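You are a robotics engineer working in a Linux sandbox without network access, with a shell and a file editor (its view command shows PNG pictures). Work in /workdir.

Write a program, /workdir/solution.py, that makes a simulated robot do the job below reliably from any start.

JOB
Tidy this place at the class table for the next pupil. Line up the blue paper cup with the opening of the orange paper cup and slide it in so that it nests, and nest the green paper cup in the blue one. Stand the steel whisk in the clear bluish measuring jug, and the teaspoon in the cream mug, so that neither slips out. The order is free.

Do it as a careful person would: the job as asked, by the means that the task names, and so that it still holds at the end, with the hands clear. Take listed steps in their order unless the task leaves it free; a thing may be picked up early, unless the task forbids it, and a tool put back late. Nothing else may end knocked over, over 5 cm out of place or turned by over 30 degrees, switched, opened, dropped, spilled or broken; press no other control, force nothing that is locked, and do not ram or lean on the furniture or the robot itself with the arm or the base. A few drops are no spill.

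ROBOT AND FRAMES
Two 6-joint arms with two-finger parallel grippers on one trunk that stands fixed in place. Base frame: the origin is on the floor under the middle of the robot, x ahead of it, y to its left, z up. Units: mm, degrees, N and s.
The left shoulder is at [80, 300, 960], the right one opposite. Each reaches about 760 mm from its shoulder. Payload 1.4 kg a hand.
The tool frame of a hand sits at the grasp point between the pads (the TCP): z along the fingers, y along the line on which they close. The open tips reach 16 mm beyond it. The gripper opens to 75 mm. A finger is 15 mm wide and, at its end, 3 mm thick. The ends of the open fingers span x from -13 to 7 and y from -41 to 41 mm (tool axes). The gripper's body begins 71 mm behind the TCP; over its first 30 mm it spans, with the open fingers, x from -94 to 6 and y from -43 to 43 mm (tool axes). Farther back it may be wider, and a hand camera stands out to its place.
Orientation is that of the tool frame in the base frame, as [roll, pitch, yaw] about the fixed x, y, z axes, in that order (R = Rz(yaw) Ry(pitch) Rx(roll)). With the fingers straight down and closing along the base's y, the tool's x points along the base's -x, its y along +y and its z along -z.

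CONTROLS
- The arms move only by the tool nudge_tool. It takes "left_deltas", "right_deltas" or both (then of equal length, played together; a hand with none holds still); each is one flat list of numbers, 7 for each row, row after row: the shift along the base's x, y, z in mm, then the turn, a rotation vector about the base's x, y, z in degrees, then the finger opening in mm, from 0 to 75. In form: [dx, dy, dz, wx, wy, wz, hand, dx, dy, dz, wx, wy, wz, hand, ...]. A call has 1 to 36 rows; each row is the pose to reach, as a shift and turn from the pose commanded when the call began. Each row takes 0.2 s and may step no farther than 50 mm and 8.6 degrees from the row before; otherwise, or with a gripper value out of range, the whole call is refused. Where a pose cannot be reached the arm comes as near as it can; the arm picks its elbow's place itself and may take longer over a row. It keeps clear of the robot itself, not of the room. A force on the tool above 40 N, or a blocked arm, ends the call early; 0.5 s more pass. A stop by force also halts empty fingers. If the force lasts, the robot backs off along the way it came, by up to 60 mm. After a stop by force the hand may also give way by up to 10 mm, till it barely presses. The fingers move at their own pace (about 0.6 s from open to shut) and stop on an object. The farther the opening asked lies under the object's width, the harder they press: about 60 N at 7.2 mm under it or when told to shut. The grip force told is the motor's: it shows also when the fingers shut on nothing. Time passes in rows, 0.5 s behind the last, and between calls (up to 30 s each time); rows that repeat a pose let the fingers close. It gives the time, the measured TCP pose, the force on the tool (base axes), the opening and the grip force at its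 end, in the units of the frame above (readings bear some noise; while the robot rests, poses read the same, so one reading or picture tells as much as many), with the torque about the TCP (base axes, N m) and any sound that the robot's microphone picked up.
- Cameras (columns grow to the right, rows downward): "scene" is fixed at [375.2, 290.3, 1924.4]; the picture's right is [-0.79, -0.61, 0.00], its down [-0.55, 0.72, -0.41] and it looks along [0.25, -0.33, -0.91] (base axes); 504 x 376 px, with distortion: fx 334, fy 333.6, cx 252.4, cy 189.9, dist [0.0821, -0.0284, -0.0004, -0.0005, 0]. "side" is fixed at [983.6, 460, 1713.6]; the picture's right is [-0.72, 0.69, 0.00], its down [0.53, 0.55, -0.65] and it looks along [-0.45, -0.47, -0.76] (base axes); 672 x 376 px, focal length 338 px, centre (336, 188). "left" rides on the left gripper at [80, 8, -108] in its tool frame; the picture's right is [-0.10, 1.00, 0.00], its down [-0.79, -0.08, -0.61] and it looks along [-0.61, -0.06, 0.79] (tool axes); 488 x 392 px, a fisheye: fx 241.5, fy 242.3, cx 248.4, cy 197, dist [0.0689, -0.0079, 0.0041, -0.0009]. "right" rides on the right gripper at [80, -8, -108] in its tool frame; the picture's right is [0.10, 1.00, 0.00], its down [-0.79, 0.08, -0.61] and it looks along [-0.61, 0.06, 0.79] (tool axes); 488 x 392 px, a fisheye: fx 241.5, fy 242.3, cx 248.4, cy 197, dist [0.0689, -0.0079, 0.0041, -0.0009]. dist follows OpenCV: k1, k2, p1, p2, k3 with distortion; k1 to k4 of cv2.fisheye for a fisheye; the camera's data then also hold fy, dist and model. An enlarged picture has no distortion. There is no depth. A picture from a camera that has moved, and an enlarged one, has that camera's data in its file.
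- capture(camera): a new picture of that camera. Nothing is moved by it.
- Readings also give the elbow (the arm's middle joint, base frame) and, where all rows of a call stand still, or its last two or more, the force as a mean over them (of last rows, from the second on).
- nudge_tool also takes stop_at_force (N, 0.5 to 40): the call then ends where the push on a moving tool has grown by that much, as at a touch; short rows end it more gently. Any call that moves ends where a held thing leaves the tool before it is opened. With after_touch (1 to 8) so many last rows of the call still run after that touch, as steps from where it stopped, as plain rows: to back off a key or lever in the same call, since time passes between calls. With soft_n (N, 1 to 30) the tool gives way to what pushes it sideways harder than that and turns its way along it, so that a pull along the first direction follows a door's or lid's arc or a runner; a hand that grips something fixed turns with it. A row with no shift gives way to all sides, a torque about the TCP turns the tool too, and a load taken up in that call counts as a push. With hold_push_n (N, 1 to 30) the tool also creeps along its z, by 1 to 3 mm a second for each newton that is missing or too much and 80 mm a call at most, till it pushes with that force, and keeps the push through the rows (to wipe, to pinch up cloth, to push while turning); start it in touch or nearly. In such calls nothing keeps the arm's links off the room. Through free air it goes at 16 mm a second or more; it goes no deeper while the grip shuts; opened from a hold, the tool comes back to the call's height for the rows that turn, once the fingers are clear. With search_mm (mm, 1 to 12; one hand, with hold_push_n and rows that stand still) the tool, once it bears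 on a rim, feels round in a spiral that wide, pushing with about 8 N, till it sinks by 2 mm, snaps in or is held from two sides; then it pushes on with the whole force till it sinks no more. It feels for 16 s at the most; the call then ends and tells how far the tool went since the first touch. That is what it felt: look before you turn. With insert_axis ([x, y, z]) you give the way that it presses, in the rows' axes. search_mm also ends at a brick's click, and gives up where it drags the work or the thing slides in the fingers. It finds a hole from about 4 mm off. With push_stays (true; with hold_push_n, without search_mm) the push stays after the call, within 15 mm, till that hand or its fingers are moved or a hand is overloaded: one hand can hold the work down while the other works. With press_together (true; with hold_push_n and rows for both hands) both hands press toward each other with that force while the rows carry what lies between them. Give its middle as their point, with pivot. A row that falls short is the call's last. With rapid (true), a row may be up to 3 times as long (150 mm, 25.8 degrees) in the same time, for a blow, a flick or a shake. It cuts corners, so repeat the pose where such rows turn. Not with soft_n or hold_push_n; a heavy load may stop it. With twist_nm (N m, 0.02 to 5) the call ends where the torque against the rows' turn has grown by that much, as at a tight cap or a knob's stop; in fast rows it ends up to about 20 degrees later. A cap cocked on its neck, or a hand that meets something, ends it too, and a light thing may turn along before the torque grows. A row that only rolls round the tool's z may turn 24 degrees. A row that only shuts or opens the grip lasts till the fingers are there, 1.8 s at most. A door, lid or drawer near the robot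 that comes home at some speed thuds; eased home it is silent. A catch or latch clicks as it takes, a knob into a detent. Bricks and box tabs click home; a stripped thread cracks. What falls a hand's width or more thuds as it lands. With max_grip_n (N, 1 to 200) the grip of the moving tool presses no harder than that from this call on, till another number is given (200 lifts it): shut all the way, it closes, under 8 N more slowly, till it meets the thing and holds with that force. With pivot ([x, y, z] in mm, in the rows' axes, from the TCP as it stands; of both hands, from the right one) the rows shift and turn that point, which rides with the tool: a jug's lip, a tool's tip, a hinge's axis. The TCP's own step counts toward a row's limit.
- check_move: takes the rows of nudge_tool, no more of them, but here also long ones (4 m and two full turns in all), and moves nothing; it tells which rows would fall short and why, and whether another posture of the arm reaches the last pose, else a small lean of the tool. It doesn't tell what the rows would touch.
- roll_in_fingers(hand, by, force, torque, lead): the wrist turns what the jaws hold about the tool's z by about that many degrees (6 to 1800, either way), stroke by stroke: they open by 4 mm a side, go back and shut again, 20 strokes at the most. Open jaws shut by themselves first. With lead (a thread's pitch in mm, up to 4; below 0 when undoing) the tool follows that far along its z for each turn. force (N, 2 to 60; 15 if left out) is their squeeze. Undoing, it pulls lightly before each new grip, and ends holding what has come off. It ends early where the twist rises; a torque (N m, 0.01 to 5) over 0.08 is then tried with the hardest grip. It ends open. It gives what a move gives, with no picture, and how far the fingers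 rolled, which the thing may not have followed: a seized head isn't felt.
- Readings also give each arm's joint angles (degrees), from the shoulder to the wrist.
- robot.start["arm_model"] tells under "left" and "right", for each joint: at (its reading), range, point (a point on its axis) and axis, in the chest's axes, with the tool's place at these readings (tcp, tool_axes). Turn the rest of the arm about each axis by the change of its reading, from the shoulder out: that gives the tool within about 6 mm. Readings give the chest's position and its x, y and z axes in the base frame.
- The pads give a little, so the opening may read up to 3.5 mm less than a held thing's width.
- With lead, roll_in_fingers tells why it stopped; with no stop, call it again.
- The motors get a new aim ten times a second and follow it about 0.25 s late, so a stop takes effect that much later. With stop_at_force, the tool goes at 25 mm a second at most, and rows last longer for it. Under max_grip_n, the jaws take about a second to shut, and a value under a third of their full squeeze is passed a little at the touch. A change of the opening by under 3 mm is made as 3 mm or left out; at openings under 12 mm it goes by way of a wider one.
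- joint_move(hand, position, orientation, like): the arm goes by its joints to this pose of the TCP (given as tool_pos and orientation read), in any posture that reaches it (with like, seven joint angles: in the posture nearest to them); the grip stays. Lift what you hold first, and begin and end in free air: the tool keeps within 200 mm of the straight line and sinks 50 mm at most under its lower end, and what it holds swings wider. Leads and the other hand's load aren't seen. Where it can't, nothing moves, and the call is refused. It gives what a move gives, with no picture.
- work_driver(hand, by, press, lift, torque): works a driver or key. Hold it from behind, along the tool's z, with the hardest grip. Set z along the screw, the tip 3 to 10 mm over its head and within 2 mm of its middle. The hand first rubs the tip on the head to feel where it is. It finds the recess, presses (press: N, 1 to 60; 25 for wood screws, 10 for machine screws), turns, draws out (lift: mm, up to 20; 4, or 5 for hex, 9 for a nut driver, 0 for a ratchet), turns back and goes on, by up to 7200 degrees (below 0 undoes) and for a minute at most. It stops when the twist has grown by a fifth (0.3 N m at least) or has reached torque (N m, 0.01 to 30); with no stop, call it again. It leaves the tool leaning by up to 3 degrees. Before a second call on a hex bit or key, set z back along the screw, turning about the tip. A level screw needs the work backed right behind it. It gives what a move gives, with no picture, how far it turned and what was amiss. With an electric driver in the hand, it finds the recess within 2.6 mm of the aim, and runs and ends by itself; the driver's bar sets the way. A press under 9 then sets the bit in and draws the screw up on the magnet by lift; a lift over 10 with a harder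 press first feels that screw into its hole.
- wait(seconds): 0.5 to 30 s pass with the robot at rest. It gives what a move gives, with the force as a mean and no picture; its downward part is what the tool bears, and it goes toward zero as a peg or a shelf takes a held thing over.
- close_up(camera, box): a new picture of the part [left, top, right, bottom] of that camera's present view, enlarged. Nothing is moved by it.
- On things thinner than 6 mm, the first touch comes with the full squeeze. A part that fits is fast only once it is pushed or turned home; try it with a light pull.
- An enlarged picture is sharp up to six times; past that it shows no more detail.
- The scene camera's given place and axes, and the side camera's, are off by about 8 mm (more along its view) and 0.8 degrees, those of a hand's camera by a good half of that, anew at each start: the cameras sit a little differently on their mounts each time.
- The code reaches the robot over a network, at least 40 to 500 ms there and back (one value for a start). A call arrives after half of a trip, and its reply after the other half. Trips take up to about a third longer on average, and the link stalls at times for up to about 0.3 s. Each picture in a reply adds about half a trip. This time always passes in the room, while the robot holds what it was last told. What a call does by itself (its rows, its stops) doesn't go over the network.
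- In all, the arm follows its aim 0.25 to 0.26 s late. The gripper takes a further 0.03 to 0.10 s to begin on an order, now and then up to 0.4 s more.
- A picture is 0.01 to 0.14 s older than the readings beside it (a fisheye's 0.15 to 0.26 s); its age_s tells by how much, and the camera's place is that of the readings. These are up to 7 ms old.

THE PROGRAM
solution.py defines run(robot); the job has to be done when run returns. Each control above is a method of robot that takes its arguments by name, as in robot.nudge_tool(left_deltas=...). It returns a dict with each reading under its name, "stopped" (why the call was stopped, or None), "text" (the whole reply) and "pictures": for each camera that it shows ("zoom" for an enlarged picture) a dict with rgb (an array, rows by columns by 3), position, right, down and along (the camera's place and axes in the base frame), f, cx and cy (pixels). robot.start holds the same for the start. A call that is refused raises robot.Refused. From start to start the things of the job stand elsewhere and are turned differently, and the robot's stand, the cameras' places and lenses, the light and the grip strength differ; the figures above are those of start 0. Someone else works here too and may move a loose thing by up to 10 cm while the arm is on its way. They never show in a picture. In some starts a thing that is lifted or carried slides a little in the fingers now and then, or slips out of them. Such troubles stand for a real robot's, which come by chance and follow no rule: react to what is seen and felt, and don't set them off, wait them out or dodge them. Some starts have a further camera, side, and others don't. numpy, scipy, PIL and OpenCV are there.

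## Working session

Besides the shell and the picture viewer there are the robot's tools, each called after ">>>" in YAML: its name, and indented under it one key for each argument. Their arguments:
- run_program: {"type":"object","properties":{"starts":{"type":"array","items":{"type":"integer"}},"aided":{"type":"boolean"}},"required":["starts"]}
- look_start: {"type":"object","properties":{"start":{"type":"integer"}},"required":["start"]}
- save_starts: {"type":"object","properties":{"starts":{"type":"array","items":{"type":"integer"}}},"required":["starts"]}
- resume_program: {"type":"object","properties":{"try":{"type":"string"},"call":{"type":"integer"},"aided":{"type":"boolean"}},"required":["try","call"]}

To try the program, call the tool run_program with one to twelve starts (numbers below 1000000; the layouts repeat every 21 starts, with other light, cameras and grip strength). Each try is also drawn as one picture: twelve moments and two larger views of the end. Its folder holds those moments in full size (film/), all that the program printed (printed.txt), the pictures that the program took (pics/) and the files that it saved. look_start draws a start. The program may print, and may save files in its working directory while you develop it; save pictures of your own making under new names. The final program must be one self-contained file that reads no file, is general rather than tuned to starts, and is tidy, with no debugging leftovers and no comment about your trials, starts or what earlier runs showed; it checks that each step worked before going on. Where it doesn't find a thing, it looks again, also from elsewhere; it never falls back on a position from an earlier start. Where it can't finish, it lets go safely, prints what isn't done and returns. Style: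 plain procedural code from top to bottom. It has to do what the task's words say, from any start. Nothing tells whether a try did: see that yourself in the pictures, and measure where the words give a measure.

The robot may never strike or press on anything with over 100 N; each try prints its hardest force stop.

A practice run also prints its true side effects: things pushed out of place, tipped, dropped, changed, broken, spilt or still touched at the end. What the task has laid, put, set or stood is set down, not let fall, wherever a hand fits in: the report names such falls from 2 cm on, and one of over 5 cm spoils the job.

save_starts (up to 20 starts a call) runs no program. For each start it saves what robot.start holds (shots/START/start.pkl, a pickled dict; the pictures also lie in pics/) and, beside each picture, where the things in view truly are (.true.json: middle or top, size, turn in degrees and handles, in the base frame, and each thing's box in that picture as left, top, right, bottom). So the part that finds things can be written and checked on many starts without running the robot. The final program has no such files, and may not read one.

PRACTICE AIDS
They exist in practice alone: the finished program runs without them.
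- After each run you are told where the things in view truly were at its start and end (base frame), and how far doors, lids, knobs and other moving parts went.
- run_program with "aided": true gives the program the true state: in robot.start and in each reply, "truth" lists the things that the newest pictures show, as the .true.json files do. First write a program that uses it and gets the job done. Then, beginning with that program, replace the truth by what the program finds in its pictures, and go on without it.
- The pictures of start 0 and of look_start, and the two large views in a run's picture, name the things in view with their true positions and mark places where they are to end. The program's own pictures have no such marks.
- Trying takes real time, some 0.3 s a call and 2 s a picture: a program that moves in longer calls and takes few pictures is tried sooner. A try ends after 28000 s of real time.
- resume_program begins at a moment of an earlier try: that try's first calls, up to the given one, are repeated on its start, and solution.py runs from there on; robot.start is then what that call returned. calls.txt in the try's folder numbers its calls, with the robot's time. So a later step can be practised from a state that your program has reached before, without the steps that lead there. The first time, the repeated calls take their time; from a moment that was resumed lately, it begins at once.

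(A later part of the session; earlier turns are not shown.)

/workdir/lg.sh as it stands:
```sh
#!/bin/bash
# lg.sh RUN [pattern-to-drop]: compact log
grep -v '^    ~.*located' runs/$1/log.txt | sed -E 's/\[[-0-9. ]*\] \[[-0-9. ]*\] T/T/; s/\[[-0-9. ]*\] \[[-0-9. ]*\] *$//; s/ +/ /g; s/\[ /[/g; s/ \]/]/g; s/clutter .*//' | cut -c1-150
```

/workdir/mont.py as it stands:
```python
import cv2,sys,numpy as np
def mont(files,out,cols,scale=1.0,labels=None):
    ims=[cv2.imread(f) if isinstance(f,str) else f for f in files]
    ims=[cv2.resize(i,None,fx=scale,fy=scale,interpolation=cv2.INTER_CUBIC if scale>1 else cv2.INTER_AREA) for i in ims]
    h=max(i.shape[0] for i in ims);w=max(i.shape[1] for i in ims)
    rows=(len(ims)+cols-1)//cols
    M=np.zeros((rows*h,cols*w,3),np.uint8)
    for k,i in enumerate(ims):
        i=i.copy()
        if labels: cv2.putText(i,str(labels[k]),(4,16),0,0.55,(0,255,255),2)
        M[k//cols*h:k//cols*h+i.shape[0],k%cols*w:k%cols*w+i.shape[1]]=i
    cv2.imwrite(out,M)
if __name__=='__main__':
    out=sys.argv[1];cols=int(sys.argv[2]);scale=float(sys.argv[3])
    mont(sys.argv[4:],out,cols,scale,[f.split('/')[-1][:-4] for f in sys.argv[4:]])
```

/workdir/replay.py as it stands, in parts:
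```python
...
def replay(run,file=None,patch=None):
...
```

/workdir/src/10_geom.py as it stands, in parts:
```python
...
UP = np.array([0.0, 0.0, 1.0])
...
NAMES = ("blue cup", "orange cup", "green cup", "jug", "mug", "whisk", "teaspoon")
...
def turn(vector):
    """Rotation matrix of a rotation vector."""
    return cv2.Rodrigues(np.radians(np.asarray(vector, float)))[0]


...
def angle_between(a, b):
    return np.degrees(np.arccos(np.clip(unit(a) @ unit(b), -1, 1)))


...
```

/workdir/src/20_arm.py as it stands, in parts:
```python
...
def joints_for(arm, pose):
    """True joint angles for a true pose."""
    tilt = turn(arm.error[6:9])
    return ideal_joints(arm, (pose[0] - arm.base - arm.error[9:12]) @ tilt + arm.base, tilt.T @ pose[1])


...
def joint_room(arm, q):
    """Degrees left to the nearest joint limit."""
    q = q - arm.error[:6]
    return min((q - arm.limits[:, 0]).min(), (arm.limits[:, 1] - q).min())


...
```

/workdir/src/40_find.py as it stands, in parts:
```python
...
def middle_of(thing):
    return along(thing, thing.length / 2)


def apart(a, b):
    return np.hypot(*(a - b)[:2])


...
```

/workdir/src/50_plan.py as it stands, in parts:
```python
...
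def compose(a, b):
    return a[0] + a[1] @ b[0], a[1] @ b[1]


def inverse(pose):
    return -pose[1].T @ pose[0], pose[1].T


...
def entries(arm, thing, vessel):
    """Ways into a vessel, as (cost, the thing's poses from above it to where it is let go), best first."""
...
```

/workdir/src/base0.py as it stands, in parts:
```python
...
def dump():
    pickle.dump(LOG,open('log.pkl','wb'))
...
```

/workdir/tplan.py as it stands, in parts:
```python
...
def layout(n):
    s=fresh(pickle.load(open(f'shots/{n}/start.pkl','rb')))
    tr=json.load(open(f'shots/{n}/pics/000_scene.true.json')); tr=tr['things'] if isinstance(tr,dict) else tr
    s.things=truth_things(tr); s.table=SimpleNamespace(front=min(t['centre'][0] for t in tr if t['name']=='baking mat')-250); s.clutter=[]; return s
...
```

```bash
cd /workdir; sed -n '/^PLAN teaspoon/,$p' runs/020_start19/log.txt | cut -c1-170 | grep -v 'located \(cup\|jug\|whisk\)' | sed -E 's/ +/ /g' | tail -50
```

```text
 c342 t497 err [-0.8 0.8 -2.1] 0.2 F [-3.7 -3.3 -0.3] w 6.2 37.6 closed
 [43] c346 held teaspoon mv [-2.8 -1.6 1.7] 2.7d L1.22 [1.2 1.4 1.2 1.3 1.3 1. ] [] T[ 4 4 -3] z884 t7/96
 c349 t508 err [ 1. -0.4 -2.1] 0.3 F [0.9 1.3 2.8] w 6.2 37.6 down
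ROUND ('teaspoon', 'mug') 5 c 354
 ~ c362 located mug mv [-0.3 -0.1 0. ] 0.0d L1.29 T[-1 3 0] z899 t0/0
 ~ c362 located teaspoon mv [-0.3 0.4 -0. ] 0.5d L0.98 T[3 1 0] z858 t13/94
SURVEY c362 unseen [] clutter [(array([660.3, 537.2]), 77)]
PLAN teaspoon 2.7 right None
 [44] c367 located teaspoon mv [-0.6 -1.6 -0. ] 1.0d L1.05 [1.1 0.9 1. 0.8 1.4 1.3 1.1] [0.9 0.9] T[3 3 0] z858 t13/94
 c368 t544 err [0.4 0.1 0.1] 0.3 F [0.2 0.5 2.3] w 26.3 0.0 
 [45] c371 located teaspoon mv [ 0.7 -1.5 -0. ] 0.7d L1.10 [1.3 1. 1.1 1. 1.3 1.2 0.7] [1.4] T[3 4 0] z858 t13/94
 c372 t547 err [ 0.6 -0.7 -0.2] 0.3 F [0.1 0.7 1.8] w 26.3 0.2 
 c373 t549 err [ 0.6 -0.8 -0.4] 0.3 F [0. 0.6 2.3] w 6.2 35.0 closed
 [46] c377 held teaspoon mv [ 0.3 -2.1 -0.7] 3.9d L1.10 [1.1 1. 1.1 1.1 1. 1.2] [] T[2 3 0] z883 t14/97
 [47] c385 heldX teaspoon mv [11.2 4.2 1.7] 14.1d L0.73 [1. 0.6 1.5 0.8 1.2 1.5] [ 0.6 1.5 0.3 0.8 0.8 -0. 0.8] T[-12 -2 0] z1036 t99/20
 [48] c385 located mug mv [1. 0.6 0. ] 0.0d L1.30 [1.4 1.2 1.4 1.1] [1.5 1.5 1.2 1. 1.5 1.4 1.4] T[-2 2 0] z899 t0/0
 c390 t578 err [-0.6 -0.6 -2.2] 0.4 F [-0.2 -0.1 2.7] w 6.2 34.7 
 [49] c393 heldX teaspoon mv [-9.4 -0.2 -2.6] 8.9d L1.13 [] [1.3 0.9 0.9 1.3 1.4] T[-1 1 3] z939 t98/7
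 [50] c393 located mug mv [-1.1 -0.6 0. ] 0.0d L1.22 [1.3 1.4 1.3 1.2 0.6] [1.5 1.5 1.4 0.9 0.9 1. 1.5 1.4 1.4 1.4 1.5] T[-1 3 0] z899 t0/0
 lowered [-11.3 0.4 15.8]
 [51] c399 inside teaspoon mv [-5.1 4.8 -1. ] 7.0d L0.52 [0.2 0.6 0.2] [1.1 0. 1. 1.5 1.1 0.2 1.5] T[ 0 -6 3] z927 t105/19
ROUND ('teaspoon', 'mug') 4 c 402
 ~ c410 located mug mv [ 0.4 -0.2 0. ] 0.0d L1.30 T[0 3 0] z899 t0/0
 ~ c410 located teaspoon mv [-0.6 0.9 -0. ] 0.2d L0.80 T[250 150 69] z927 t105/94
SURVEY c410 unseen [] clutter [(array([660.5, 536.5]), 77)]
PLAN teaspoon None None
ROUND ('teaspoon', 'mug') 1 c 410
 ~ c418 located mug mv [ 0. -0. 0.] 0.0d L1.30 T[0 3 0] z899 t0/0
 ~ c418 located teaspoon mv [-0. 0. -0.] 0.2d L0.79 T[250 150 69] z927 t105/94
SURVEY c418 unseen [] clutter [(array([660.3, 537.2]), 77)]
PLAN whisk 1.1 right None
 c424 t618 err [ 0.3 -0.6 -1.3] 0.2 F [-4.1 -1. -0.1] w 44.2 0.1 
 c428 t622 err [ 0.9 -1.3 -0.2] 0.3 F [-0.1 0. 1.8] w 44.2 0.0 
 c429 t624 err [-0.9 -1.2 -3.6] 0.4 F [-4.4 -2. 0.3] w 19.6 42.8 closed
 [54] c433 held whisk mv [-1.7 1.9 -2.7] 1.5d L1.25 [1.3 1.4 1.4 1.3 1. 1.3] [1.1 1.1] T[5 0 9] z904 t3/93
 [55] c440 heldX whisk mv [-5.3 1.1 -2.3] 1.5d L0.81 [1.4 1.1 1. 1. 1.3 1.1] [ 1. 1. 1.3 1.2 -0.3 0.2] T[-3 -3 0] z1131 t93/26
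 c446 t651 err [ 0.8 2. -6.5] 1.2 F [0.8 0.2 1. ] w 19.6 43.3 
 [57] c449 held whisk mv [ 3.3 -1.3 2. ] 1.4d L0.87 [1.4 1.2 0.9 0.8 0.6 0.9] [1.1 0.9 1.4 1.1 0.2 0.8] T[-5 -1 -3] z984 t94/26
 lowered [ 0.6 24.4 7. ]
 [59] c455 inside whisk mv [-3.9 5.9 7.4] 5.9d L0.94 [1.2 0.8 1.3 1.4 0.7 0.8] [0.8 1.2 1.4 1.1 0.5 0.7] T[-5 0 -3] z979 t94/32
ROUND ('whisk', 'jug') 6 c 456
 ~ c464 located mug mv [-0. 0.1 0. ] 0.0d L1.30 T[0 3 0] z899 t0/0
 ~ c464 located teaspoon mv [ 2.3 3.5 -0. ] 0.6d L0.56 T[247 147 69] z927 t105/94
 ~ c464 located teaspoon mv [-3.8 -1.4 -0. ] 4.2d L0.78 T[-44 412 69] z927 t105/94
SURVEY c464 unseen [] clutter [(array([660.5, 536.5]), 77)]
PLAN teaspoon None None
ROUND ('teaspoon', 'mug') -2 c 464
 ~ c472 located mug mv [ 0. -0. 0.] 0.0d L1.30 T[0 3 0] z899 t0/0
 ~ c472 located teaspoon mv [-0.1 -0.1 -0. ] 0.2d L0.76 T[-44 412 69] z927 t105/94
SURVEY c472 unseen [] clutter [(array([659.7, 536.3]), 76)]
```

View /workdir/runs/020_start19/look51_inside.jpg

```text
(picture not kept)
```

```bash
cd /workdir; cat dev.py samples.py sview.py | cut -c1-260; cat tinside.py | cut -c1-260; cat score.py | cut -c1-240
```

```text
import glob,pickle,time,sys,json
for f in sorted(glob.glob('/workdir/src/[1-9]0_*.py')): exec(compile(open(f).read(),f,'exec'))
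np.set_printoptions(suppress=True,linewidth=200,precision=2)
sys.path.insert(0,'/workdir')
from mont import mont
def save(name,im): cv2.imwrite(name,np.ascontiguousarray(np.clip(im,0,255).astype(np.uint8)[...,::-1] if im.ndim==3 else np.clip(im,0,255).astype(np.uint8)))
def fresh(start):
    return SimpleNamespace(reading=start,scene=with_axes(start['pictures']['scene']),first={h:with_axes(start['pictures'][h]) for h in HANDS},arms={h:describe_arm(start,h) for h in HANDS},scene_error=np.zeros(6),views=[],things={})
"""samples.py RUN: replay and keep every presence test (thing, cameras, distance from the truth) in RUN/samples.pkl"""
import sys,copy,pickle,numpy as np
from replay import replay
out=[]
def patch(ns):
    def show(s,tag,thing,cameras,before):
        things=copy.deepcopy(s.things); name=next(n for n,t in s.things.items() if t is thing)
        cams=[{k:v for k,v in dict(c,things=things).items() if k!='edges'} for c in cameras]
        out.append((len(ns['CALLS'])-1,tag,name,cams,ns['true_of'](thing)))
    ns['show']=show
replay(sys.argv[1],patch=patch)
pickle.dump(out,open(f'runs/{sys.argv[1]}/samples.pkl','wb')); print(len(out))
import sys,pickle,glob,re,numpy as np
src=''.join(open(f).read() for f in sorted(glob.glob('src/[1-6]0_*.py')))
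exec('\n'.join(l for l in src.split('\n') if not l.endswith('#DBG')))
from mont import mont
np.set_printoptions(precision=1,suppress=True,linewidth=200)
def crop(th,cams,size=None):
    best=max(cams,key=lambda c:len(visible_outline(th,c)[0])); c=best
    px=project(c,outline(th,c['position'])[0]); lo,hi=px.min(0)-25,px.max(0)+25
    lo=np.maximum(lo,0).astype(int); hi=np.minimum(hi,c['rgb'].shape[1::-1]).astype(int)
    k=420/max(hi-lo); im=cv2.resize(np.ascontiguousarray(c['rgb'][lo[1]:hi[1],lo[0]:hi[0],::-1]),None,fx=k,fy=k,interpolation=cv2.INTER_CUBIC)
    for u,v in (project(c,visible_outline(th,c)[0])-lo+.5)*k-.5: cv2.circle(im,(int(u),int(v)),1,(0,255,0),-1)
    return im
if __name__=='__main__':
    ims=[]
    for spec in sys.argv[1:]:
        run,call,name,*tag=spec.split(':'); S=pickle.load(open(f'runs/{run}/samples.pkl','rb'))
        for c,t,n,cams,tr in S:
            if c==int(call) and n==name and (not tag or t==tag[0]):
                cams=[dict(x,edges=edge_field(x['rgb'])) for x in cams]; th=cams[0]['things'][n]
                print(spec,t,supports(th,cams),tr); ims.append(crop(th,cams)); break
    mont(ims,'v/a.jpg',3)
import sys,pickle,glob,copy,numpy as np,time
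src=''.join(open(f).read() for f in sorted(glob.glob('src/[1-6]0_*.py')))
exec('\n'.join(l for l in src.split('\n') if not l.endswith('#DBG')).replace("    if score > (SURE if","    print('   score %.2f'%score,supports(thing,cameras).round(1),middle_of(thing).round())\n    if score > (SURE if"))
for run in sys.argv[1:]:
    S=pickle.load(open(f'runs/{run}/samples.pkl','rb')); done=set()
    for call,tag,name,cams,tr in S:
        T=cams[0]['things']
        if tag=='inside' and name in PARTS: key=(name,len(cams)>2); jobs=[name]
        elif tag=='located' and name=='jug' and 'empty%d'%(len(cams)>2) not in done and all(t.seen for t in T.values()): key='empty%d'%(len(cams)>2); jobs=['whisk','teaspoon']
        else: continue
        if key in done: continue
        done.add(key)
        cams=[dict(c,edges=edge_field(c['rgb'])) for c in cams]
        for n in jobs:
            th=T[n]; th.profile=PROFILES[th.kind]; th.bound_for=T[dict(STEPS)[n]]; th.seen=False; t0=time.time()
            print(run,call,key,n,tr); seen_inside(None,th,cams); print('   %.1fs'%(time.time()-t0))
"""score.py RUN...: part supports of true samples and of decoys (the thing moved 35-90 mm, then fitted)."""
import sys,pickle,copy,re,numpy as np,glob
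src=''.join(open(f).read() for f in sorted(glob.glob('src/[1-6]0_*.py')))
src='\n'.join(l for l in src.split('\n') if not l.endswith('#DBG'))
exec(src)
rng=np.random.default_rng(1); rows=[]
for run in sys.argv[2:]:
    S=pickle.load(open(f'runs/{run}/samples.pkl','rb')); cache={}; lastkey={}; C=[(n,kw,{'truth':r.get('truth')}) for n,kw,r in pickle.load(open(f'runs/{run}/calls.pkl','rb'))]
    for call,tag,name,cams,tr in S:
        th=cams[0]['things'][name]
        if tag.startswith('held') or th.kind not in PARTS: continue
        for o in cams[0]['things'].values(): o.profile=PROFILES[o.kind]
        known=[t for n,kw,r in C[:call+1] for t in r.get('truth') or [] if t['name'].endswith(th.kind)][-12 if th.kind=='cup' else -1:]
        key=(tag,name,len(cams)>2,*np.round(th.position/30),*np.round(cams[0]['position']/30))
        lastkey[key]=lastkey.get(key,0)+1
        if lastkey[key]>2: continue
        if len(cache)>20: cache={}
        for c in cams:
            if id(c['rgb']) not in cache:
                cache[id(c['rgb'])]=edge_field(c['rgb'])
        cams=[dict(c,edges=cache[id(c['rgb'])]) for c in cams]
        true=bool(th.kind=='cup' or apart(np.array(known[-1]['centre']),middle_of(th))<45 and abs(known[-1]['centre'][2]-middle_of(th)[2])<30)
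        if tag=='located': fit_on_table(th,cams)
        if tag=='inside': fit(th,cams,middle_of(th),np.diag([2.5,2.5,0,3,3,3]))
        rows.append((run,call,tag,name,len(cams)>2,true,supports(th,cams),likeness(th,cams)))
        if tag=='located' and true is not False:
            p=th.position.copy(),th.axes.copy()
            for k in range(2):
                th.position=p[0]+heading(rng.uniform(0,360))*rng.uniform(30,90); th.axes=p[1]
                fit_on_table(th,cams)
                rows.append((run,call,'decoy',name,len(cams)>2,False,supports(th,cams),likeness(th,cams)))
            th.position,th.axes=p
pickle.dump(rows,open(sys.argv[1],'wb'))
```

```bash
cd /workdir; export OMP_NUM_THREADS=1; (time python samples.py 020_start19) 2>&1 | tail -5 & (python samples.py 020_start12 2>&1 | tail -2); wait; grep -n 'located teaspoon' runs/020_start12/log.txt | tail -12 | cut -c1-140; python sview.py 020_start19:410:teaspoon 020_start19:472:teaspoon 020_start19:362:teaspoon
```

```text
140

real	1m56.199s
user	1m53.174s
sys	0m2.055s
Not done: the teaspoon is not seen in the mug.
121
128:    ~ c278 located teaspoon mv [-0.2  0.6  0. ] 0.4d L1.06 T[ 4 -7  0] z858 t17/94
144:    ~ c304 located teaspoon mv [0. 0. 0.] 0.0d L1.07 T[ 4 -7  0] z858 t17/94
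165:    ~ c351 located teaspoon mv [-0. -0.  0.] 0.0d L1.06 T[ 4 -7  0] z858 t17/94
168: [43] c355 located teaspoon mv [-0.9 -1.6  0. ] 0.9d L1.08 [1.1 1.  1.  1.  1.3 1.5 0.5] [1.1 1.2 1.  1.3 1.4] T[ 5 -5  0] z858 t17/94
170: [44] c360 located teaspoon mv [-1.2  3.1  0. ] 2.1d L0.98 [1.  0.9 0.7 0.8 1.3 1.3 0.7] [0.9 1.4 1.2] T[ 6 -8  0] z858 t17/94
180:    ~ c376 located teaspoon mv [-0.2  0.7 -0. ] 0.6d L1.10 T[ 4 -8  0] z858 t17/94
183: [46] c380 located teaspoon mv [ 0.  -0.1 -0. ] 0.6d L1.12 [1.  1.3 0.9 0.9 1.5 1.3 1.4] [1.2 0.9 1. ] T[ 4 -8  0] z858 t17/94
185: [47] c384 located teaspoon mv [-0.   0.7 -0. ] 0.3d L1.13 [1.  1.2 0.9 1.  1.4 1.4 1.4] [1.4 0.9 1.  1.1] T[ 4 -8  0] z858 t17/94
194:    ~ c405 located teaspoon mv [ 1.   0.2 -0. ] 1.4d L1.19 T[ 3 -6  0] z858 t11/94
197: [49] c409 located teaspoon mv [-1.2 -2.3 -0. ] 0.1d L0.97 [1.  1.3 1.  1.2 1.4 1.1 0.9] [1.1 0.6 0.9 1.4 1.1 0.4] T[ 5 -4  0] z858 t11/
199: [50] c413 located teaspoon mv [-0.1  0.  -0. ] 1.4d L1.15 [1.  1.3 1.2 1.2 1.4 1.3 0.9] [1.2 1.  1.  1.2] T[ 5 -4  0] z858 t11/94
214:    ~ c448 located teaspoon mv [-0.3 -0.  -0. ] 0.2d L0.98 T[26 59 67] z925 t78/94
020_start19:410:teaspoon located [1.  1.3 1.  0.6 0.3 0.7 0.9 0.6 1.3 0.9 0.8] T[250 150  69] z927 t105/94
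020_start19:472:teaspoon located [1.2 1.2 0.9 0.8 0.5 1.  1.2 0.2] T[-44 412  69] z927 t105/94
020_start19:362:teaspoon located [0.9 0.8 0.8 1.  1.4 1.4 0.9 0.8] T[3 1 0] z858 t13/94
```

```bash
cd /workdir; python sview.py 020_start19:410:teaspoon 020_start19:472:teaspoon 020_start19:362:teaspoon 020_start12:448:teaspoon
```

```text
020_start19:410:teaspoon located [1.  1.3 1.  0.6 0.3 0.7 0.9 0.6 1.3 0.9 0.8] T[250 150  69] z927 t105/94
020_start19:472:teaspoon located [1.2 1.2 0.9 0.8 0.5 1.  1.2 0.2] T[-44 412  69] z927 t105/94
020_start19:362:teaspoon located [0.9 0.8 0.8 1.  1.4 1.4 0.9 0.8] T[3 1 0] z858 t13/94
020_start12:448:teaspoon located [1.2 1.5 0.5 1.4 0.3 1.5 1.5] T[26 59 67] z925 t78/94
```

View /workdir/v/a.jpg

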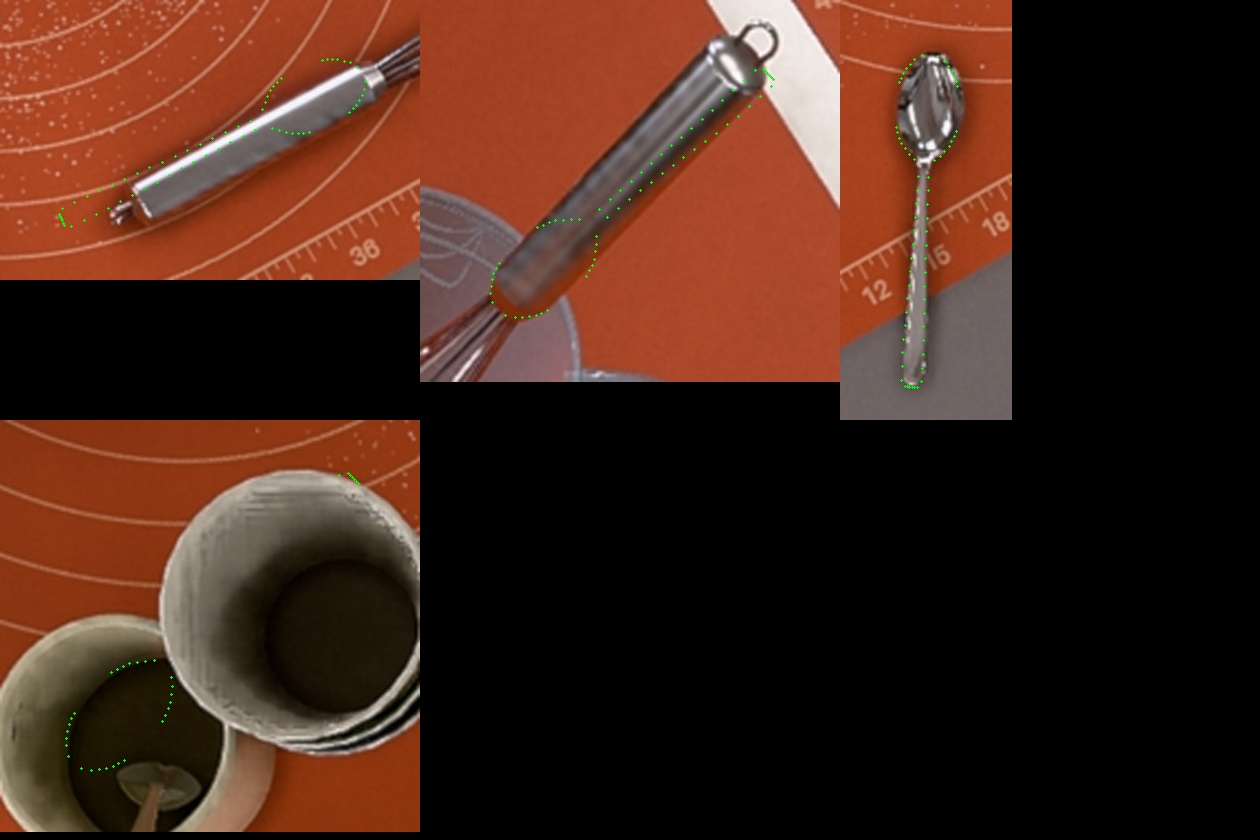

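```bash
cd /workdir; cat track.py | cut -c1-220; ls runs | tr '\n' ' '
```

```text
"""track.py RUN...: where the orange cup (and mug, jug) moved, by call (aided runs)"""
import pickle,numpy as np,sys
for run in sys.argv[1:]:
    C=pickle.load(open(f'runs/{run}/calls.pkl','rb')); T=C[0][2]['truth']
    cups=[t for t in T if t['name']=='paper cup']
    for name,t0 in [('orange',cups[1])]+[(t['name'],t) for t in T if t['name'] in('mug','measuring jug')]:
        last=np.array(t0['centre']); out=[]
        for i,(n,kw,r) in enumerate(C):
            c=[t for t in r.get('truth') or [] if t['name']==t0['name'] and t['centre'][2]<t0['centre'][2]+12 and np.linalg.norm(t['centre']-last)<105]
            if c:
                t=min(c,key=lambda t:np.linalg.norm(t['centre']-last)); d=t['centre']-last
                if np.linalg.norm(d[:2])>3.5 and (name!='orange' or np.linalg.norm(d)<60): out.append(f"{i}:({d[0]:.0f},{d[1]:.0f}){'t%d'%t['tilt'] if t['tilt']>1 else ''}"); last=np.array(t['centre'])
        if out: print(run,name,' '.join(out))
002_start1 003_start1 004_start9 005_start2 005_start7 006_start0 006_start10 006_start15 006_start19 006_start3 006_start5 006_start6 006_start8 007_start6 008_start0 009_start0 010_start0 011_start0 012_start0 013_start5 014_start0 015_start0 016_start0 017_start1 017_start5 018_start0 019_start0 020_start12 020_start19 020_start2 020_start4 020_start8 020_start9 
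```

```bash
cd /workdir; cat > creep.py <<'EOF'
import pickle,numpy as np,sys
for run in sys.argv[1:]:
    C=pickle.load(open(f'runs/{run}/calls.pkl','rb')); T=C[0][2].get('truth')
    if not T: continue
    o=np.array([t for t in T if t['name']=='paper cup'][1]['centre']); o0=o.copy(); tm=0; out=[]; lastt=-99
    for i,(n,kw,r) in enumerate(C):
        tm=r.get('time_s',tm)
        c=[t for t in r.get('truth') or [] if t['name']=='paper cup' and np.hypot(*(t['centre']-o)[:2])<30 and t['centre'][2]<1000]
        low=[t for t in c if t['centre'][2]<910]
        if low and tm-lastt>40:
            o=np.array(low[0]['centre']); lastt=tm
            out.append(f"{tm:.0f}s n{len(c)} {np.hypot(*(o-o0)[:2]):.0f}")
    print(run,' | '.join(out))
EOF
python creep.py 017_start1 017_start5 020_start{4,8,9,12,19,2}
```

```text
017_start1 0s n1 0 | 40s n1 0 | 80s n1 0 | 122s n1 0 | 165s n2 0 | 205s n3 2 | 258s n3 16
017_start5 0s n1 0 | 41s n1 0 | 82s n1 0 | 122s n1 0 | 164s n1 0 | 206s n1 0 | 251s n1 0 | 292s n1 0 | 335s n1 0 | 377s n1 0 | 420s n1 0 | 465s n1 0 | 508s n1 0 | 552s n1 0 | 601s n1 0 | 646s n1 0 | 688s n1 0 | 742s n2 0 | 786s n2 0 | 827s n2 0 | 876s n2 0 | 919s n2 0 | 963s n3 3 | 1014s n3 3
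020_start4 0s n1 0 | 40s n1 0 | 84s n1 0 | 126s n1 0 | 168s n2 3 | 208s n2 3 | 249s n3 4 | 289s n3 6 | 330s n3 10 | 370s n3 23
020_start8 0s n1 0 | 40s n1 0 | 82s n1 0 | 122s n1 0 | 164s n2 0 | 205s n2 0 | 256s n3 2 | 312s n3 1 | 353s n3 1 | 394s n3 1 | 435s n3 1
020_start9 0s n1 0 | 40s n1 0 | 80s n1 0 | 122s n1 0 | 166s n2 0 | 208s n2 0 | 249s n3 0 | 290s n3 19 | 331s n3 35 | 375s n3 47
020_start12 0s n1 0 | 44s n1 0 | 85s n1 0 | 126s n1 0 | 167s n2 0 | 212s n3 0 | 253s n3 1 | 300s n3 14
020_start19 0s n1 0 | 41s n1 0 | 84s n1 0 | 127s n1 0 | 167s n2 0 | 208s n2 0 | 248s n2 0 | 294s n2 0 | 335s n2 0 | 377s n2 0 | 421s n3 1 | 487s n3 9 | 537s n3 9 | 578s n3 24 | 618s n3 30 | 659s n3 44
020_start2 0s n1 0 | 42s n1 0 | 97s n1 0 | 142s n2 4 | 183s n2 4 | 224s n2 4 | 272s n2 4 | 314s n2 4
```

```bash
cd /workdir; ./lg.sh 020_start2 | head -48
```

```text
kept state2.pkl after call 49
SURVEY c58 unseen [] 
PLAN cup 1.6 left None
 [1] c62 located cup mv [0.2 -0.9 0.] 0.0d L1.21 T[-5 -1 0] z902 t0/0
 c64 t102 err [-0.6 -0.7 -1.] 0.2 F [1. -0.4 -2.8] w 39.9 0.1 
 [2] c67 located cup mv [-0.2 0.2 0.] 0.0d L1.19 T[-5 -1 0] z902 t0/0
 c69 t106 err [-1. -0.1 0.6] 0.1 F [0.9 0.3 -2.9] w 39.9 0.0 
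 c70 t109 err [0.3 -0.8 3.6] 0.6 F [0.2 1.7 -0.1] w 8.1 18.1 closed
 [3] c74 held cup mv [11.6 -1. 2.6] 4.9d L1.12 T[-5 -3 -2] z926 t4/4
 [4] c79 held cup mv [1.7 -1.8 1.1] 1.3d L1.01 T[-7 -2 0] z1020 t5/6
 [5] c79 located cup mv [-0.4 0.6 0.] 0.0d L1.31 T[-5 -4 0] z902 t0/0
 c82 t123 err [-0.9 -1. -1.3] 0.1 F [5.7 -1.1 2.8] w 7.2 12.7 
 [6] c85 held cup mv [-0.3 1.6 -1.6] 2.2d L1.24 T[-6 -2 1] z945 t2/2
 [7] c85 located cup mv [-2.4 2.8 0.] 0.0d L1.25 T[-4 -3 0] z901 t0/0
 lowered [0.4 -0.2 42.1]
 [8] c91 inside cup mv [0.2 -0.9 -4.2] 2.0d L1.20 T[-4 -2 3] z934 t0/2
ROUND ('blue cup', 'orange cup') 6 c 93
SURVEY c102 unseen [] 
PLAN cup 3.0 left None
 [9] c106 located cup mv [0.4 -0.1 0.] 0.0d L1.27 T[-5 -1 0] z902 t0/0
 c108 t146 err [-0.1 -0.8 -1.] 0.3 F [-0.2 -2. -1.3] w 40.2 0.0 
 [10] c111 located cup mv [-0.8 1.6 0.] 0.0d L1.32 T[-5 -3 0] z902 t0/0
 c112 t149 err [-1.1 -0.4 -0.7] 0.3 F [0.3 -1.8 1.] w 40.2 0.2 
 c113 t152 err [-0.2 -0.6 0.] 0.5 F [-0.2 -0.8 1.1] w 8.4 19.4 closed
 [11] c117 held cup mv [9.4 -3.4 0.5] 5.8d L1.15 T[-6 -3 -1] z926 t5/5
 [12] c123 held cup mv [0.5 1.6 0.] 1.1d L1.11 T[-4 0 1] z1054 t9/11
 [13] c123 located cup mv [0.6 -2. -0.] 0.0d L1.17 T[-5 0 3] z934 t0/2
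 NO WAY
SURVEY c134 unseen [] 
 NO WAY
 c138 t179 err [1.6 -0.6 0.8] 0.5 F [-0.4 -0.2 2.2] w 7.8 15.5 down
ROUND ('green cup', 'blue cup') 6 c 142
 ~ c151 inside cup mv [-1.2 -1.1 -1.7] 5.5d L1.44 T[-4 4 -30] z934 t0/7
SURVEY c151 unseen [] 
PLAN teaspoon 3.6 left None
 [14] c156 located teaspoon mv [-1. -0.2 -0.] 0.5d L1.10 T[-3 0 0] z858 t9/94
 c158 t216 err [-1.1 -0.3 1.6] 0.4 F [-1.1 1.8 -1.] w 27.6 0.0 
 [15] c161 located teaspoon mv [1.2 0.6 -0.] 0.2d L1.14 T[-4 -1 0] z858 t9/94
 c162 t219 err [0.3 0.4 -0.9] 0.0 F [-1.3 -0.5 1.8] w 27.6 0.0 
 c163 t221 err [0.7 0.5 -3.5] 0.2 F [0.4 -0.7 0.7] w 6.3 36.5 closed
 [16] c167 held teaspoon mv [1.1 0.2 0.7] 0.9d L1.11 T[-4 -1 -2] z885 t8/94
 [17] c174 held teaspoon mv [1.5 -0.7 -0.3] 1.5d L1.03 T[-6 -2 3] z1034 t103/9
 [18] c174 located mug mv [1.6 -0.2 0.] 0.0d L1.17 T[-6 -1 0] z899 t0/0
 c178 t243 err [-1.4 0. -3.6] 0.5 F [-2.8 0.7 1.9] w 6.3 37.0 
 [19] c181 held teaspoon mv [-0.7 -0.3 1.] 3.9d L0.95 T[-4 -4 2] z943 t100/11
 [20] c181 located mug mv [1.5 1.1 0.] 0.0d L1.20 T[-8 -2 0] z899 t0/0
 lowered [-5.4 0.7 20.9]
 [21] c187 inside teaspoon mv [-0.3 -0.6 -0.1] 2.1d L0.57 T[-42 18 7] z925 t109/36
```

```bash
cd /workdir; export OMP_NUM_THREADS=1; cat > r2.py <<'EOF'
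from replay import *
import numpy as np,copy,pickle
class Stop(Exception): pass
def patch(ns):
    old=ns['placing']
    def placing(s,arm,held,vessel,near=None):
        r=old(s,arm,held,vessel,near)
        if near is not None and r is None:
            s.robot=None; pickle.dump((s,arm,held,vessel,near),open('/workdir/v/noway.pkl','wb')); raise Stop()
        return r
    ns['placing']=placing
replay('020_start2',patch=patch)
EOF
python r2.py; cat > r2b.py <<'EOF'
exec(open('dev.py').read())
s,arm,held,v,near=pickle.load(open('v/noway.pkl','rb'))
print(arm.error,arm.limits.T,v.position,angle_between(v.axes[:,2],UP),near,held.pose[0],held.pose[1][:,2])
th=held.thing
for cost,way in entries(arm,th,v):
    best=max((min(joint_room(arm,joints_for(arm,compose((p,a@turn(UP*spin)),inverse(held.pose)))) for p,a in way),spin) for spin in range(0,360,10))
    print(cost,best)
    for p,a in way:
        t=compose((p,a@turn(UP*best[1])),inverse(held.pose)); q=joints_for(arm,t); print('   ',t[0],q,round(joint_room(arm,q),1))
EOF
python r2b.py
```

```text
ended: Stop()
[ -0.15   0.11  -1.08  -2.58   0.01   1.54   0.17  -1.19   0.06 -11.2    2.34   0.86  -0.75   0.14   0.2    2.89  -2.96  -2.63] [[-148.    -88.     21.77  -88.      2.   -118.  ]
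 [ 173.    118.    175.     88.    178.    118.  ]] [713.07 149.63 880.86] 2.0135431406413615 [ 13.38  41.37  53.5   12.41  77.75 -13.42] [91.89 23.3  45.  ] [-0.89  0.12 -0.44]
0.0 (np.float64(-6.918228674568589), 350)
    [ 715.53  111.65 1098.2 ] [ 18.82  60.31  13.77  46.   101.92  -1.22] -6.9
    [ 714.61  112.02 1073.55] [ 18.84  62.45  13.77  43.86 101.93  -1.21] -6.9
    [ 713.68  112.4  1048.9 ] [ 18.86  64.69  13.77  41.62 101.95  -1.2 ] -6.9
    [ 712.76  112.77 1024.25] [ 18.87  67.03  13.77  39.28 101.97  -1.19] -6.9
1.5 (np.float64(-6.918228674568589), 350)
    [ 705.47  113.97 1101.37] [ 19.06  60.54  13.77  39.71 102.45  -1.65] -6.9
    [ 707.56  113.64 1075.78] [ 19.01  62.67  13.77  39.4  102.31  -1.5 ] -6.9
    [ 711.67  112.86 1050.02] [ 18.9   64.72  13.77  40.38 102.06  -1.28] -6.9
    [ 712.76  112.77 1024.25] [ 18.87  67.03  13.77  39.28 101.97  -1.19] -6.9
3.0 (np.float64(-2.303671464138816), 330)
    [ 683.89  119.94 1101.33] [ 14.38  43.2   49.24  15.36  80.35 -12.62] 28.6
    [ 688.87  118.95 1076.12] [ 14.35  46.95  45.46  18.98  80.27 -12.56] 24.8
    [ 697.93  117.03 1051.02] [ 14.3   60.84  20.35  36.19  80.12 -12.47] -0.3
    [ 701.03  116.47 1024.68] [ 14.28  64.08  18.38  37.31  80.06 -12.44] -2.3
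4.5 (np.float64(-2.303671464138816), 330)
    [ 674.3   122.14 1101.1 ] [ 14.45  36.02  66.52  -0.71  80.5  -12.73] 45.8
    [ 682.    120.53 1076.4 ] [ 14.4   40.83  59.51   6.87  80.38 -12.63] 38.8
    [ 695.92  117.49 1051.79] [ 14.31  54.99  32.48  28.71  80.15 -12.49] 11.8
    [ 701.03  116.47 1024.68] [ 14.28  64.08  18.38  37.31  80.06 -12.44] -2.3
```

```bash
cd /workdir; export OMP_NUM_THREADS=1; cat > dist.py <<'EOF'
exec(open('tplan.py').read().split("if __name__")[0])
for n in range(20):
    s=layout(n)
    if len(s.things)<7: print(n,'incomplete'); continue
    d=lambda t:[round(apart(middle_of(t),a.base)) for a in s.arms.values()]
    T=s.things
    print(n,' '.join(f"{k[:3]}{d(T[k])}" for k in NAMES),'jug-orange',round(apart(T['jug'].position,T['orange cup'].position)),'jug-green',round(apart(T['jug'].position,T['green cup'].position)),'jug-blue',round(apart(T['jug'].position,T['blue cup'].position)))
EOF
python dist.py | sed 's/, /,/g'
```

```text
0 blu[470,678] ora[624,712] gre[672,894] jug[875,641] mug[765,696] whi[636,385] tea[437,499] jug-orange 396 jug-green 586 jug-blue 526
1 blu[529,631] ora[664,663] gre[657,782] jug[892,660] mug[788,682] whi[752,491] tea[621,537] jug-orange 308 jug-green 451 jug-blue 435
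2 blu[381,631] ora[670,789] gre[549,806] jug[817,663] mug[749,744] whi[724,468] tea[505,499] jug-orange 335 jug-green 492 jug-blue 492
3 blu[349,613] ora[615,705] gre[716,926] jug[883,639] mug[624,601] whi[702,425] tea[443,517] jug-orange 412 jug-green 602 jug-blue 601
4 blu[550,601] ora[688,643] gre[671,755] jug[927,662] mug[817,672] whi[790,490] tea[653,519] jug-orange 308 jug-green 451 jug-blue 435
5 blu[490,488] ora[569,613] gre[559,738] jug[915,661] mug[807,716] whi[663,301] tea[503,361] jug-orange 405 jug-green 537 jug-blue 430
6 blu[512,664] ora[643,688] gre[648,812] jug[860,662] mug[762,697] whi[714,496] tea[592,560] jug-orange 308 jug-green 451 jug-blue 435
7 blu[512,664] ora[643,688] gre[648,812] jug[860,662] mug[762,697] whi[714,496] tea[592,560] jug-orange 308 jug-green 451 jug-blue 435
8 blu[382,705] ora[642,769] gre[590,874] jug[869,727] mug[754,766] whi[640,422] tea[515,563] jug-orange 351 jug-green 550 jug-blue 587
9 blu[344,629] ora[596,691] gre[682,874] jug[822,649] mug[709,681] whi[575,393] tea[442,569] jug-orange 324 jug-green 462 jug-blue 538
10 blu[417,594] ora[552,604] gre[549,736] jug[786,562] mug[678,603] whi[650,398] tea[512,475] jug-orange 308 jug-green 451 jug-blue 435
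11 blu[499,698] ora[625,714] gre[642,844] jug[828,667] mug[739,714] whi[679,507] tea[566,585] jug-orange 308 jug-green 451 jug-blue 435
12 blu[419,763] ora[578,674] gre[609,882] jug[843,679] mug[694,764] whi[641,382] tea[461,491] jug-orange 335 jug-green 551 jug-blue 604
13 blu[529,631] ora[664,664] gre[657,782] jug[893,660] mug[789,682] whi[752,491] tea[622,538] jug-orange 308 jug-green 451 jug-blue 435
14 blu[483,593] ora[619,619] gre[609,742] jug[856,610] mug[747,634] whi[720,441] tea[583,492] jug-orange 308 jug-green 451 jug-blue 435
15 blu[470,808] ora[688,807] gre[687,942] jug[804,686] mug[694,674] whi[613,377] tea[438,570] jug-orange 295 jug-green 492 jug-blue 546
16 blu[348,576] ora[578,673] gre[635,927] jug[868,587] mug[710,696] whi[699,412] tea[594,558] jug-orange 442 jug-green 722 jug-blue 578
17 blu[483,593] ora[619,619] gre[609,742] jug[856,610] mug[747,634] whi[720,441] tea[583,492] jug-orange 308 jug-green 451 jug-blue 435
18 blu[428,732] ora[538,641] gre[695,915] jug[788,618] mug[721,689] whi[724,416] tea[423,504] jug-orange 321 jug-green 502 jug-blue 526
19 blu[336,657] ora[501,610] gre[706,894] jug[871,661] mug[768,759] whi[698,421] tea[617,549] jug-orange 421 jug-green 522 jug-blue 627
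```

```bash
cd /workdir; ./lg.sh 020_start12 | grep -v 'SURVEY\|err.*w \(26\|27\|44\|40\|39\)' | cut -c1-110 | head -90; cat runs/020_start12/printed.txt | head
```

```text
kept state2.pkl after call 48
PLAN cup 0.0 left None
 [1] c60 located cup mv [0.1 -0.6 0.] 0.0d L1.18 T[4 -7 0] z902 t0/0
 [2] c65 located cup mv [0.8 -0.3 0.] 0.0d L1.10 T[3 -6 0] z902 t0/0
 c67 t124 err [0.4 -0.7 -3.9] 0.3 F [-1.2 -1. 0.6] w 6.6 39.9 closed
 [3] c71 held cup mv [-0.4 1.3 1.3] 2.0d L1.04 T[4 -6 0] z935 t2/2
 [4] c77 held cup mv [-0.4 -1. -0.] 0.5d L0.96 T[1 -7 0] z1021 t1/1
 [5] c77 located cup mv [0.2 -2. 0.] 0.0d L1.34 T[1 -5 0] z902 t0/0
 c80 t143 err [-0.6 0.5 -5.6] 0.7 F [2.2 0. 0.4] w 6.6 39.3 
 [6] c83 held cup mv [-0.5 -0.8 -1.3] 0.5d L1.10 T[1 -7 1] z941 t1/1
 [7] c83 located cup mv [1.8 -0.9 0.] 0.0d L0.88 T[-1 -6 0] z901 t1/0
 lowered [-4.4 1. 38.1]
 [8] c89 inside cup mv [-1.8 3.4 2.1] 0.3d L1.24 T[1 -8 -1] z937 t0/0
ROUND ('blue cup', 'orange cup') 6 c 91
PLAN cup 0.0 left None
 [9] c103 located cup mv [0.3 -0.7 0.] 0.0d L1.18 T[3 -8 0] z902 t0/0
 [10] c107 located cup mv [0.2 -0.6 0.] 0.0d L1.10 T[2 -7 0] z902 t0/0
 c109 t179 err [1. 0. -1.8] 0.3 F [-1.8 0.3 1.] w 7.7 28.7 closed
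 [11] c113 held cup mv [5.4 -0.2 0.8] 4.9d L1.05 T[3 -8 -1] z925 t5/4
 [12] c119 held cup mv [0.6 -0.1 -0.8] 0.7d L0.90 T[1 -8 1] z1062 t6/6
 [13] c119 located cup mv [0. -1.1 -0.] 0.0d L1.23 T[1 -7 -1] z937 t0/0
 c122 t198 err [0.3 1.5 -3.8] 0.4 F [-5.5 1.5 -2.5] w 7.0 24.3 
 [14] c125 held cup mv [0.4 0.3 0.2] 0.6d L1.07 T[0 -8 1] z980 t0/1
 [15] c125 located cup mv [0.2 -0.3 -0.] 0.0d L1.10 T[1 -7 -1] z937 t0/0
 lowered [0.4 2.5 41.4]
 [16] c131 inside cup mv [-0.5 1.3 2.8] 0.4d L1.01 T[1 -8 -1] z973 t1/1
ROUND ('green cup', 'blue cup') 6 c 133
PLAN teaspoon 5.8 left ('0.7 left', array([426. , 255.6, 872.]))
 [17] c146 located teaspoon mv [1.6 1.8 0.] 0.6d L0.89 T[-1 -8 0] z858 t13/94
 [18] c150 located teaspoon mv [-0.7 0.8 0.] 0.8d L1.07 T[-1 -9 0] z858 t13/94
 c152 t255 err [-0.3 1. -0.8] 0.2 F [-1.2 0.7 1.6] w 5.9 34.2 closed
 [19] c156 held teaspoon mv [1.1 2.5 -2.] 2.8d L1.04 T[-2 -9 1] z883 t15/92
 c159 t267 err [-1.1 0.6 -0.2] 0.1 F [0.3 1. 4.5] w 5.9 34.1 down
ROUND ('teaspoon', 'mug') 6 c 163
PLAN teaspoon 3.5 left None
 [20] c175 located teaspoon mv [-0.1 -0.1 -0.] 0.0d L1.12 T[3 -7 0] z858 t7/94
 [21] c179 located teaspoon mv [-0.7 -1.4 -0.] 0.3d L1.05 T[4 -5 0] z858 t7/94
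 c180 t308 err [0.6 -0.4 -0.4] 0.2 F [0.7 1.7 3.9] w 25.9 0.2 
 c181 t310 err [2.4 -1.2 -0.2] 0.6 F [2.3 1.2 4.3] w 5.9 50.9 closed
 [22] c185 held teaspoon mv [1.7 -0.9 2.1] 1.2d L1.12 T[5 -7 -2] z886 t13/93
 LOST load 186 stopped in row 4 (left hand): the held thing left the tool; the commanded pose is now the measu
 NO WAY
ROUND ('teaspoon', 'mug') 5 c 187
PLAN teaspoon 3.1 left None
 [23] c199 located teaspoon mv [-0.5 -0.8 0.] 0.4d L1.11 T[4 -7 0] z858 t13/94
 c200 t347 err [0.2 0.5 -2.] 0.3 F [0.9 1.9 1.9] w 25.9 0.1 
 [24] c203 located teaspoon mv [-0.6 -1.1 0.] 0.2d L1.17 T[4 -6 0] z858 t13/94
 c204 t351 err [0.4 1.3 0.1] 0.3 F [1.9 1.6 4.2] w 25.9 0.0 
 c205 t353 err [2.4 0.2 0.2] 0.4 F [2.2 1.9 3.3] w 6.3 34.3 closed
 [25] c209 held teaspoon mv [1.3 -1.1 1.3] 2.4d L1.10 T[5 -6 -1] z884 t13/92
 LOST load 210 stopped in row 4 (left hand): the held thing left the tool; the commanded pose is now the measu
 NO WAY
ROUND ('teaspoon', 'mug') 4 c 211
PLAN teaspoon 4.4 left ('0.0 left', array([426., 320., 871.]))
 [26] c223 located teaspoon mv [-0.4 -0.2 -0.] 0.4d L1.20 T[3 -8 0] z858 t13/94
 [27] c227 located teaspoon mv [-0.3 -0.1 -0.] 0.8d L1.23 T[3 -8 0] z858 t13/94
 c229 t397 err [1.3 0.2 0.1] 0.4 F [0.4 0.9 2.6] w 6.3 47.5 closed
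 [28] c233 held teaspoon mv [1. -0. -10.1] 16.5d L1.11 T[4 -7 1] z876 t19/78
 c236 t407 err [0.2 0.7 11.2] 0.1 F [0.4 -0.7 2.3] w 0.0 41.6 down
ROUND ('teaspoon', 'mug') 3 c 240
PLAN whisk None ('0.0 right', array([426. , -311.3, 873.5]))
 [29] c252 located whisk mv [5.1 2.5 0.] 1.4d L0.85 T[-2 -3 7] z877 t1/94
 [30] c256 located whisk mv [1. 1.3 0.] 0.2d L0.90 T[-3 -5 7] z877 t1/94
 c258 t441 err [-0.9 0.1 -1.5] 0.3 F [1.5 -0.2 1.4] w 19.6 43.5 closed
 [31] c262 held whisk mv [0.2 0.4 1.9] 1.9d L0.93 T[-3 -4 5] z906 t0/96
 c265 t451 err [-0.7 0.8 -1.8] 0.5 F [0.4 1.7 3.8] w 19.6 42.8 down
ROUND ('whisk', 'jug') 6 c 270
PLAN whisk 0.0 right None
 [32] c282 located whisk mv [0.7 -1.8 0.] 0.8d L1.02 T[-3 -2 7] z877 t0/94
 [33] c286 located whisk mv [1.3 -1.3 0.] 0.4d L1.04 T[-4 -1 7] z877 t0/94
 c289 t485 err [0.3 0.7 2.6] 0.1 F [-0.5 0.2 -0.8] w 19.6 42.4 closed
 [34] c293 held whisk mv [1.3 0.6 1.3] 0.7d L1.06 T[-5 -1 5] z901 t0/95
 LOST load 294 stopped in row 5 (right hand): the held thing left the tool; the commanded pose is now the meas
 NO WAY
ROUND ('whisk', 'jug') 5 c 296
PLAN whisk 0.4 right None
 [35] c308 located whisk mv [1.3 -1.4 0.] 0.1d L1.02 T[-3 -2 7] z877 t0/94
 c309 t513 err [0.9 1. -0.9] 0.2 F [-1. 0.5 0.4] w 43.8 0.0 
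 [36] c312 located whisk mv [0.8 -1.6 0.] 0.4d L0.85 T[-4 -1 7] z877 t0/94
 c313 t517 err [-0.3 0.2 -1.3] 0.3 F [0.5 0.5 1.2] w 43.8 0.0 
 c314 t519 err [-0.9 -0.4 -4.] 0.2 F [1.6 0.8 0.7] w 19.6 42.9 closed
 [37] c318 held whisk mv [0.8 1. 3.6] 1.1d L1.06 T[-4 -2 4] z906 t0/95
 [38] c325 held whisk mv [1.7 0.6 0.6] 0.7d L0.90 T[-8 -7 2] z1134 t108/25
 [39] c325 located jug mv [-0.2 0.4 0.] 0.0d L1.12 T[-3 -8 0] z924 t0/0
 c331 t547 err [0.4 -1.9 -8.1] 1.5 F [0.7 1.2 1.1] w 19.6 43.4 
 [40] c334 held whisk mv [1.3 -0.4 1.4] 1.5d L1.16 T[-11 -9 2] z986 t108/27
 [41] c334 located jug mv [-0. 0.7 0.] 0.0d L1.01 T[-4 -8 0] z924 t0/0
 lowered [13.9 -20.9 4.8]
 [42] c340 inside whisk mv [13.3 -5.2 -8.7] 4.7d L1.01 T[-11 -7 3] z976 t119/31
ROUND ('whisk', 'jug') 4 c 343
Not done: the teaspoon is not seen in the mug.
```

```bash
cd /workdir; python - <<'EOF'
import pickle,numpy as np
np.set_printoptions(suppress=True,precision=1,linewidth=200)
for run,rng in (('020_start12',[(183,187),(207,211),(231,237),(291,295)]),):
    C=pickle.load(open(f'runs/{run}/calls.pkl','rb'))
    for a,b in rng:
        for i in range(a,b):
            n,kw,r=C[i]
            if n!='nudge_tool' and n!='wait': continue
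            h='left' if a<280 else 'right'
            d=kw.get(h+'_deltas')
            print(i,n,r['time_s'],r[h+'_tool_pos'],r[h+'_orientation'],r[h+'_grip_width'],r[h+'_gripper_force'],(r['stopped'] or '')[:20], np.array(d).reshape(-1,7)[:,2] if d else '', [l for l in r['text'].split('\n') if 'sound' in l.lower() or 'heard' in l.lower()])
        print()
EOF
```

```text
183 wait 313.3 [428.3, 249.8, 897.4] [-179.0, -9.1, -96.9] 5.9 51.0   []
186 nudge_tool 315.8 [428.4, 249.9, 984.8] [-179.1, -9.2, -96.8] 0.0 6.2 stopped in row 4 (le [27.1 54.3 81.5 90.6 90.6] []

207 wait 356.2 [435.6, 277.0, 895.0] [-178.9, -8.7, -104.4] 6.3 34.1   []
210 nudge_tool 359.2 [436.2, 277.6, 978.1] [-173.6, -7.3, -105.4] 0.3 0.0 stopped in row 4 (le [26.6 51.7 76.8 89.2 89.2] []

231 wait 400.6 [456.0, 294.9, 895.1] [-179.3, -0.4, -115.3] 6.3 31.9   []
234 nudge_tool 403.6 [428.8, 311.9, 936.1] [-179.6, -0.5, -92.0] 6.3 32.2  [ 7.  18.9 30.1 36.2 36.2] []
235 nudge_tool 405.6 [430.5, 311.1, 895.2] [-179.4, -0.7, -92.4] 1.0 29.0  [-26.4 -48.7 -48.7] []
236 nudge_tool 406.8 [430.3, 312.2, 879.4] [-179.3, -0.6, -92.2] 0.0 41.6 stopped in row 3 (le [ -6.9 -14.1 -21.4 -28.6 -30.4 -30.4] []

291 wait 488.6 [419.3, -310.1, 894.3] [-175.5, 2.1, 90.7] 19.6 42.9   []
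294 nudge_tool 491.8 [426.5, -310.2, 1025.4] [168.0, 2.8, 90.1] 0.0 4.7 stopped in row 5 (ri [ 25.7  52.4  79.3 106.1 132.8 142.7 142.7] []
```

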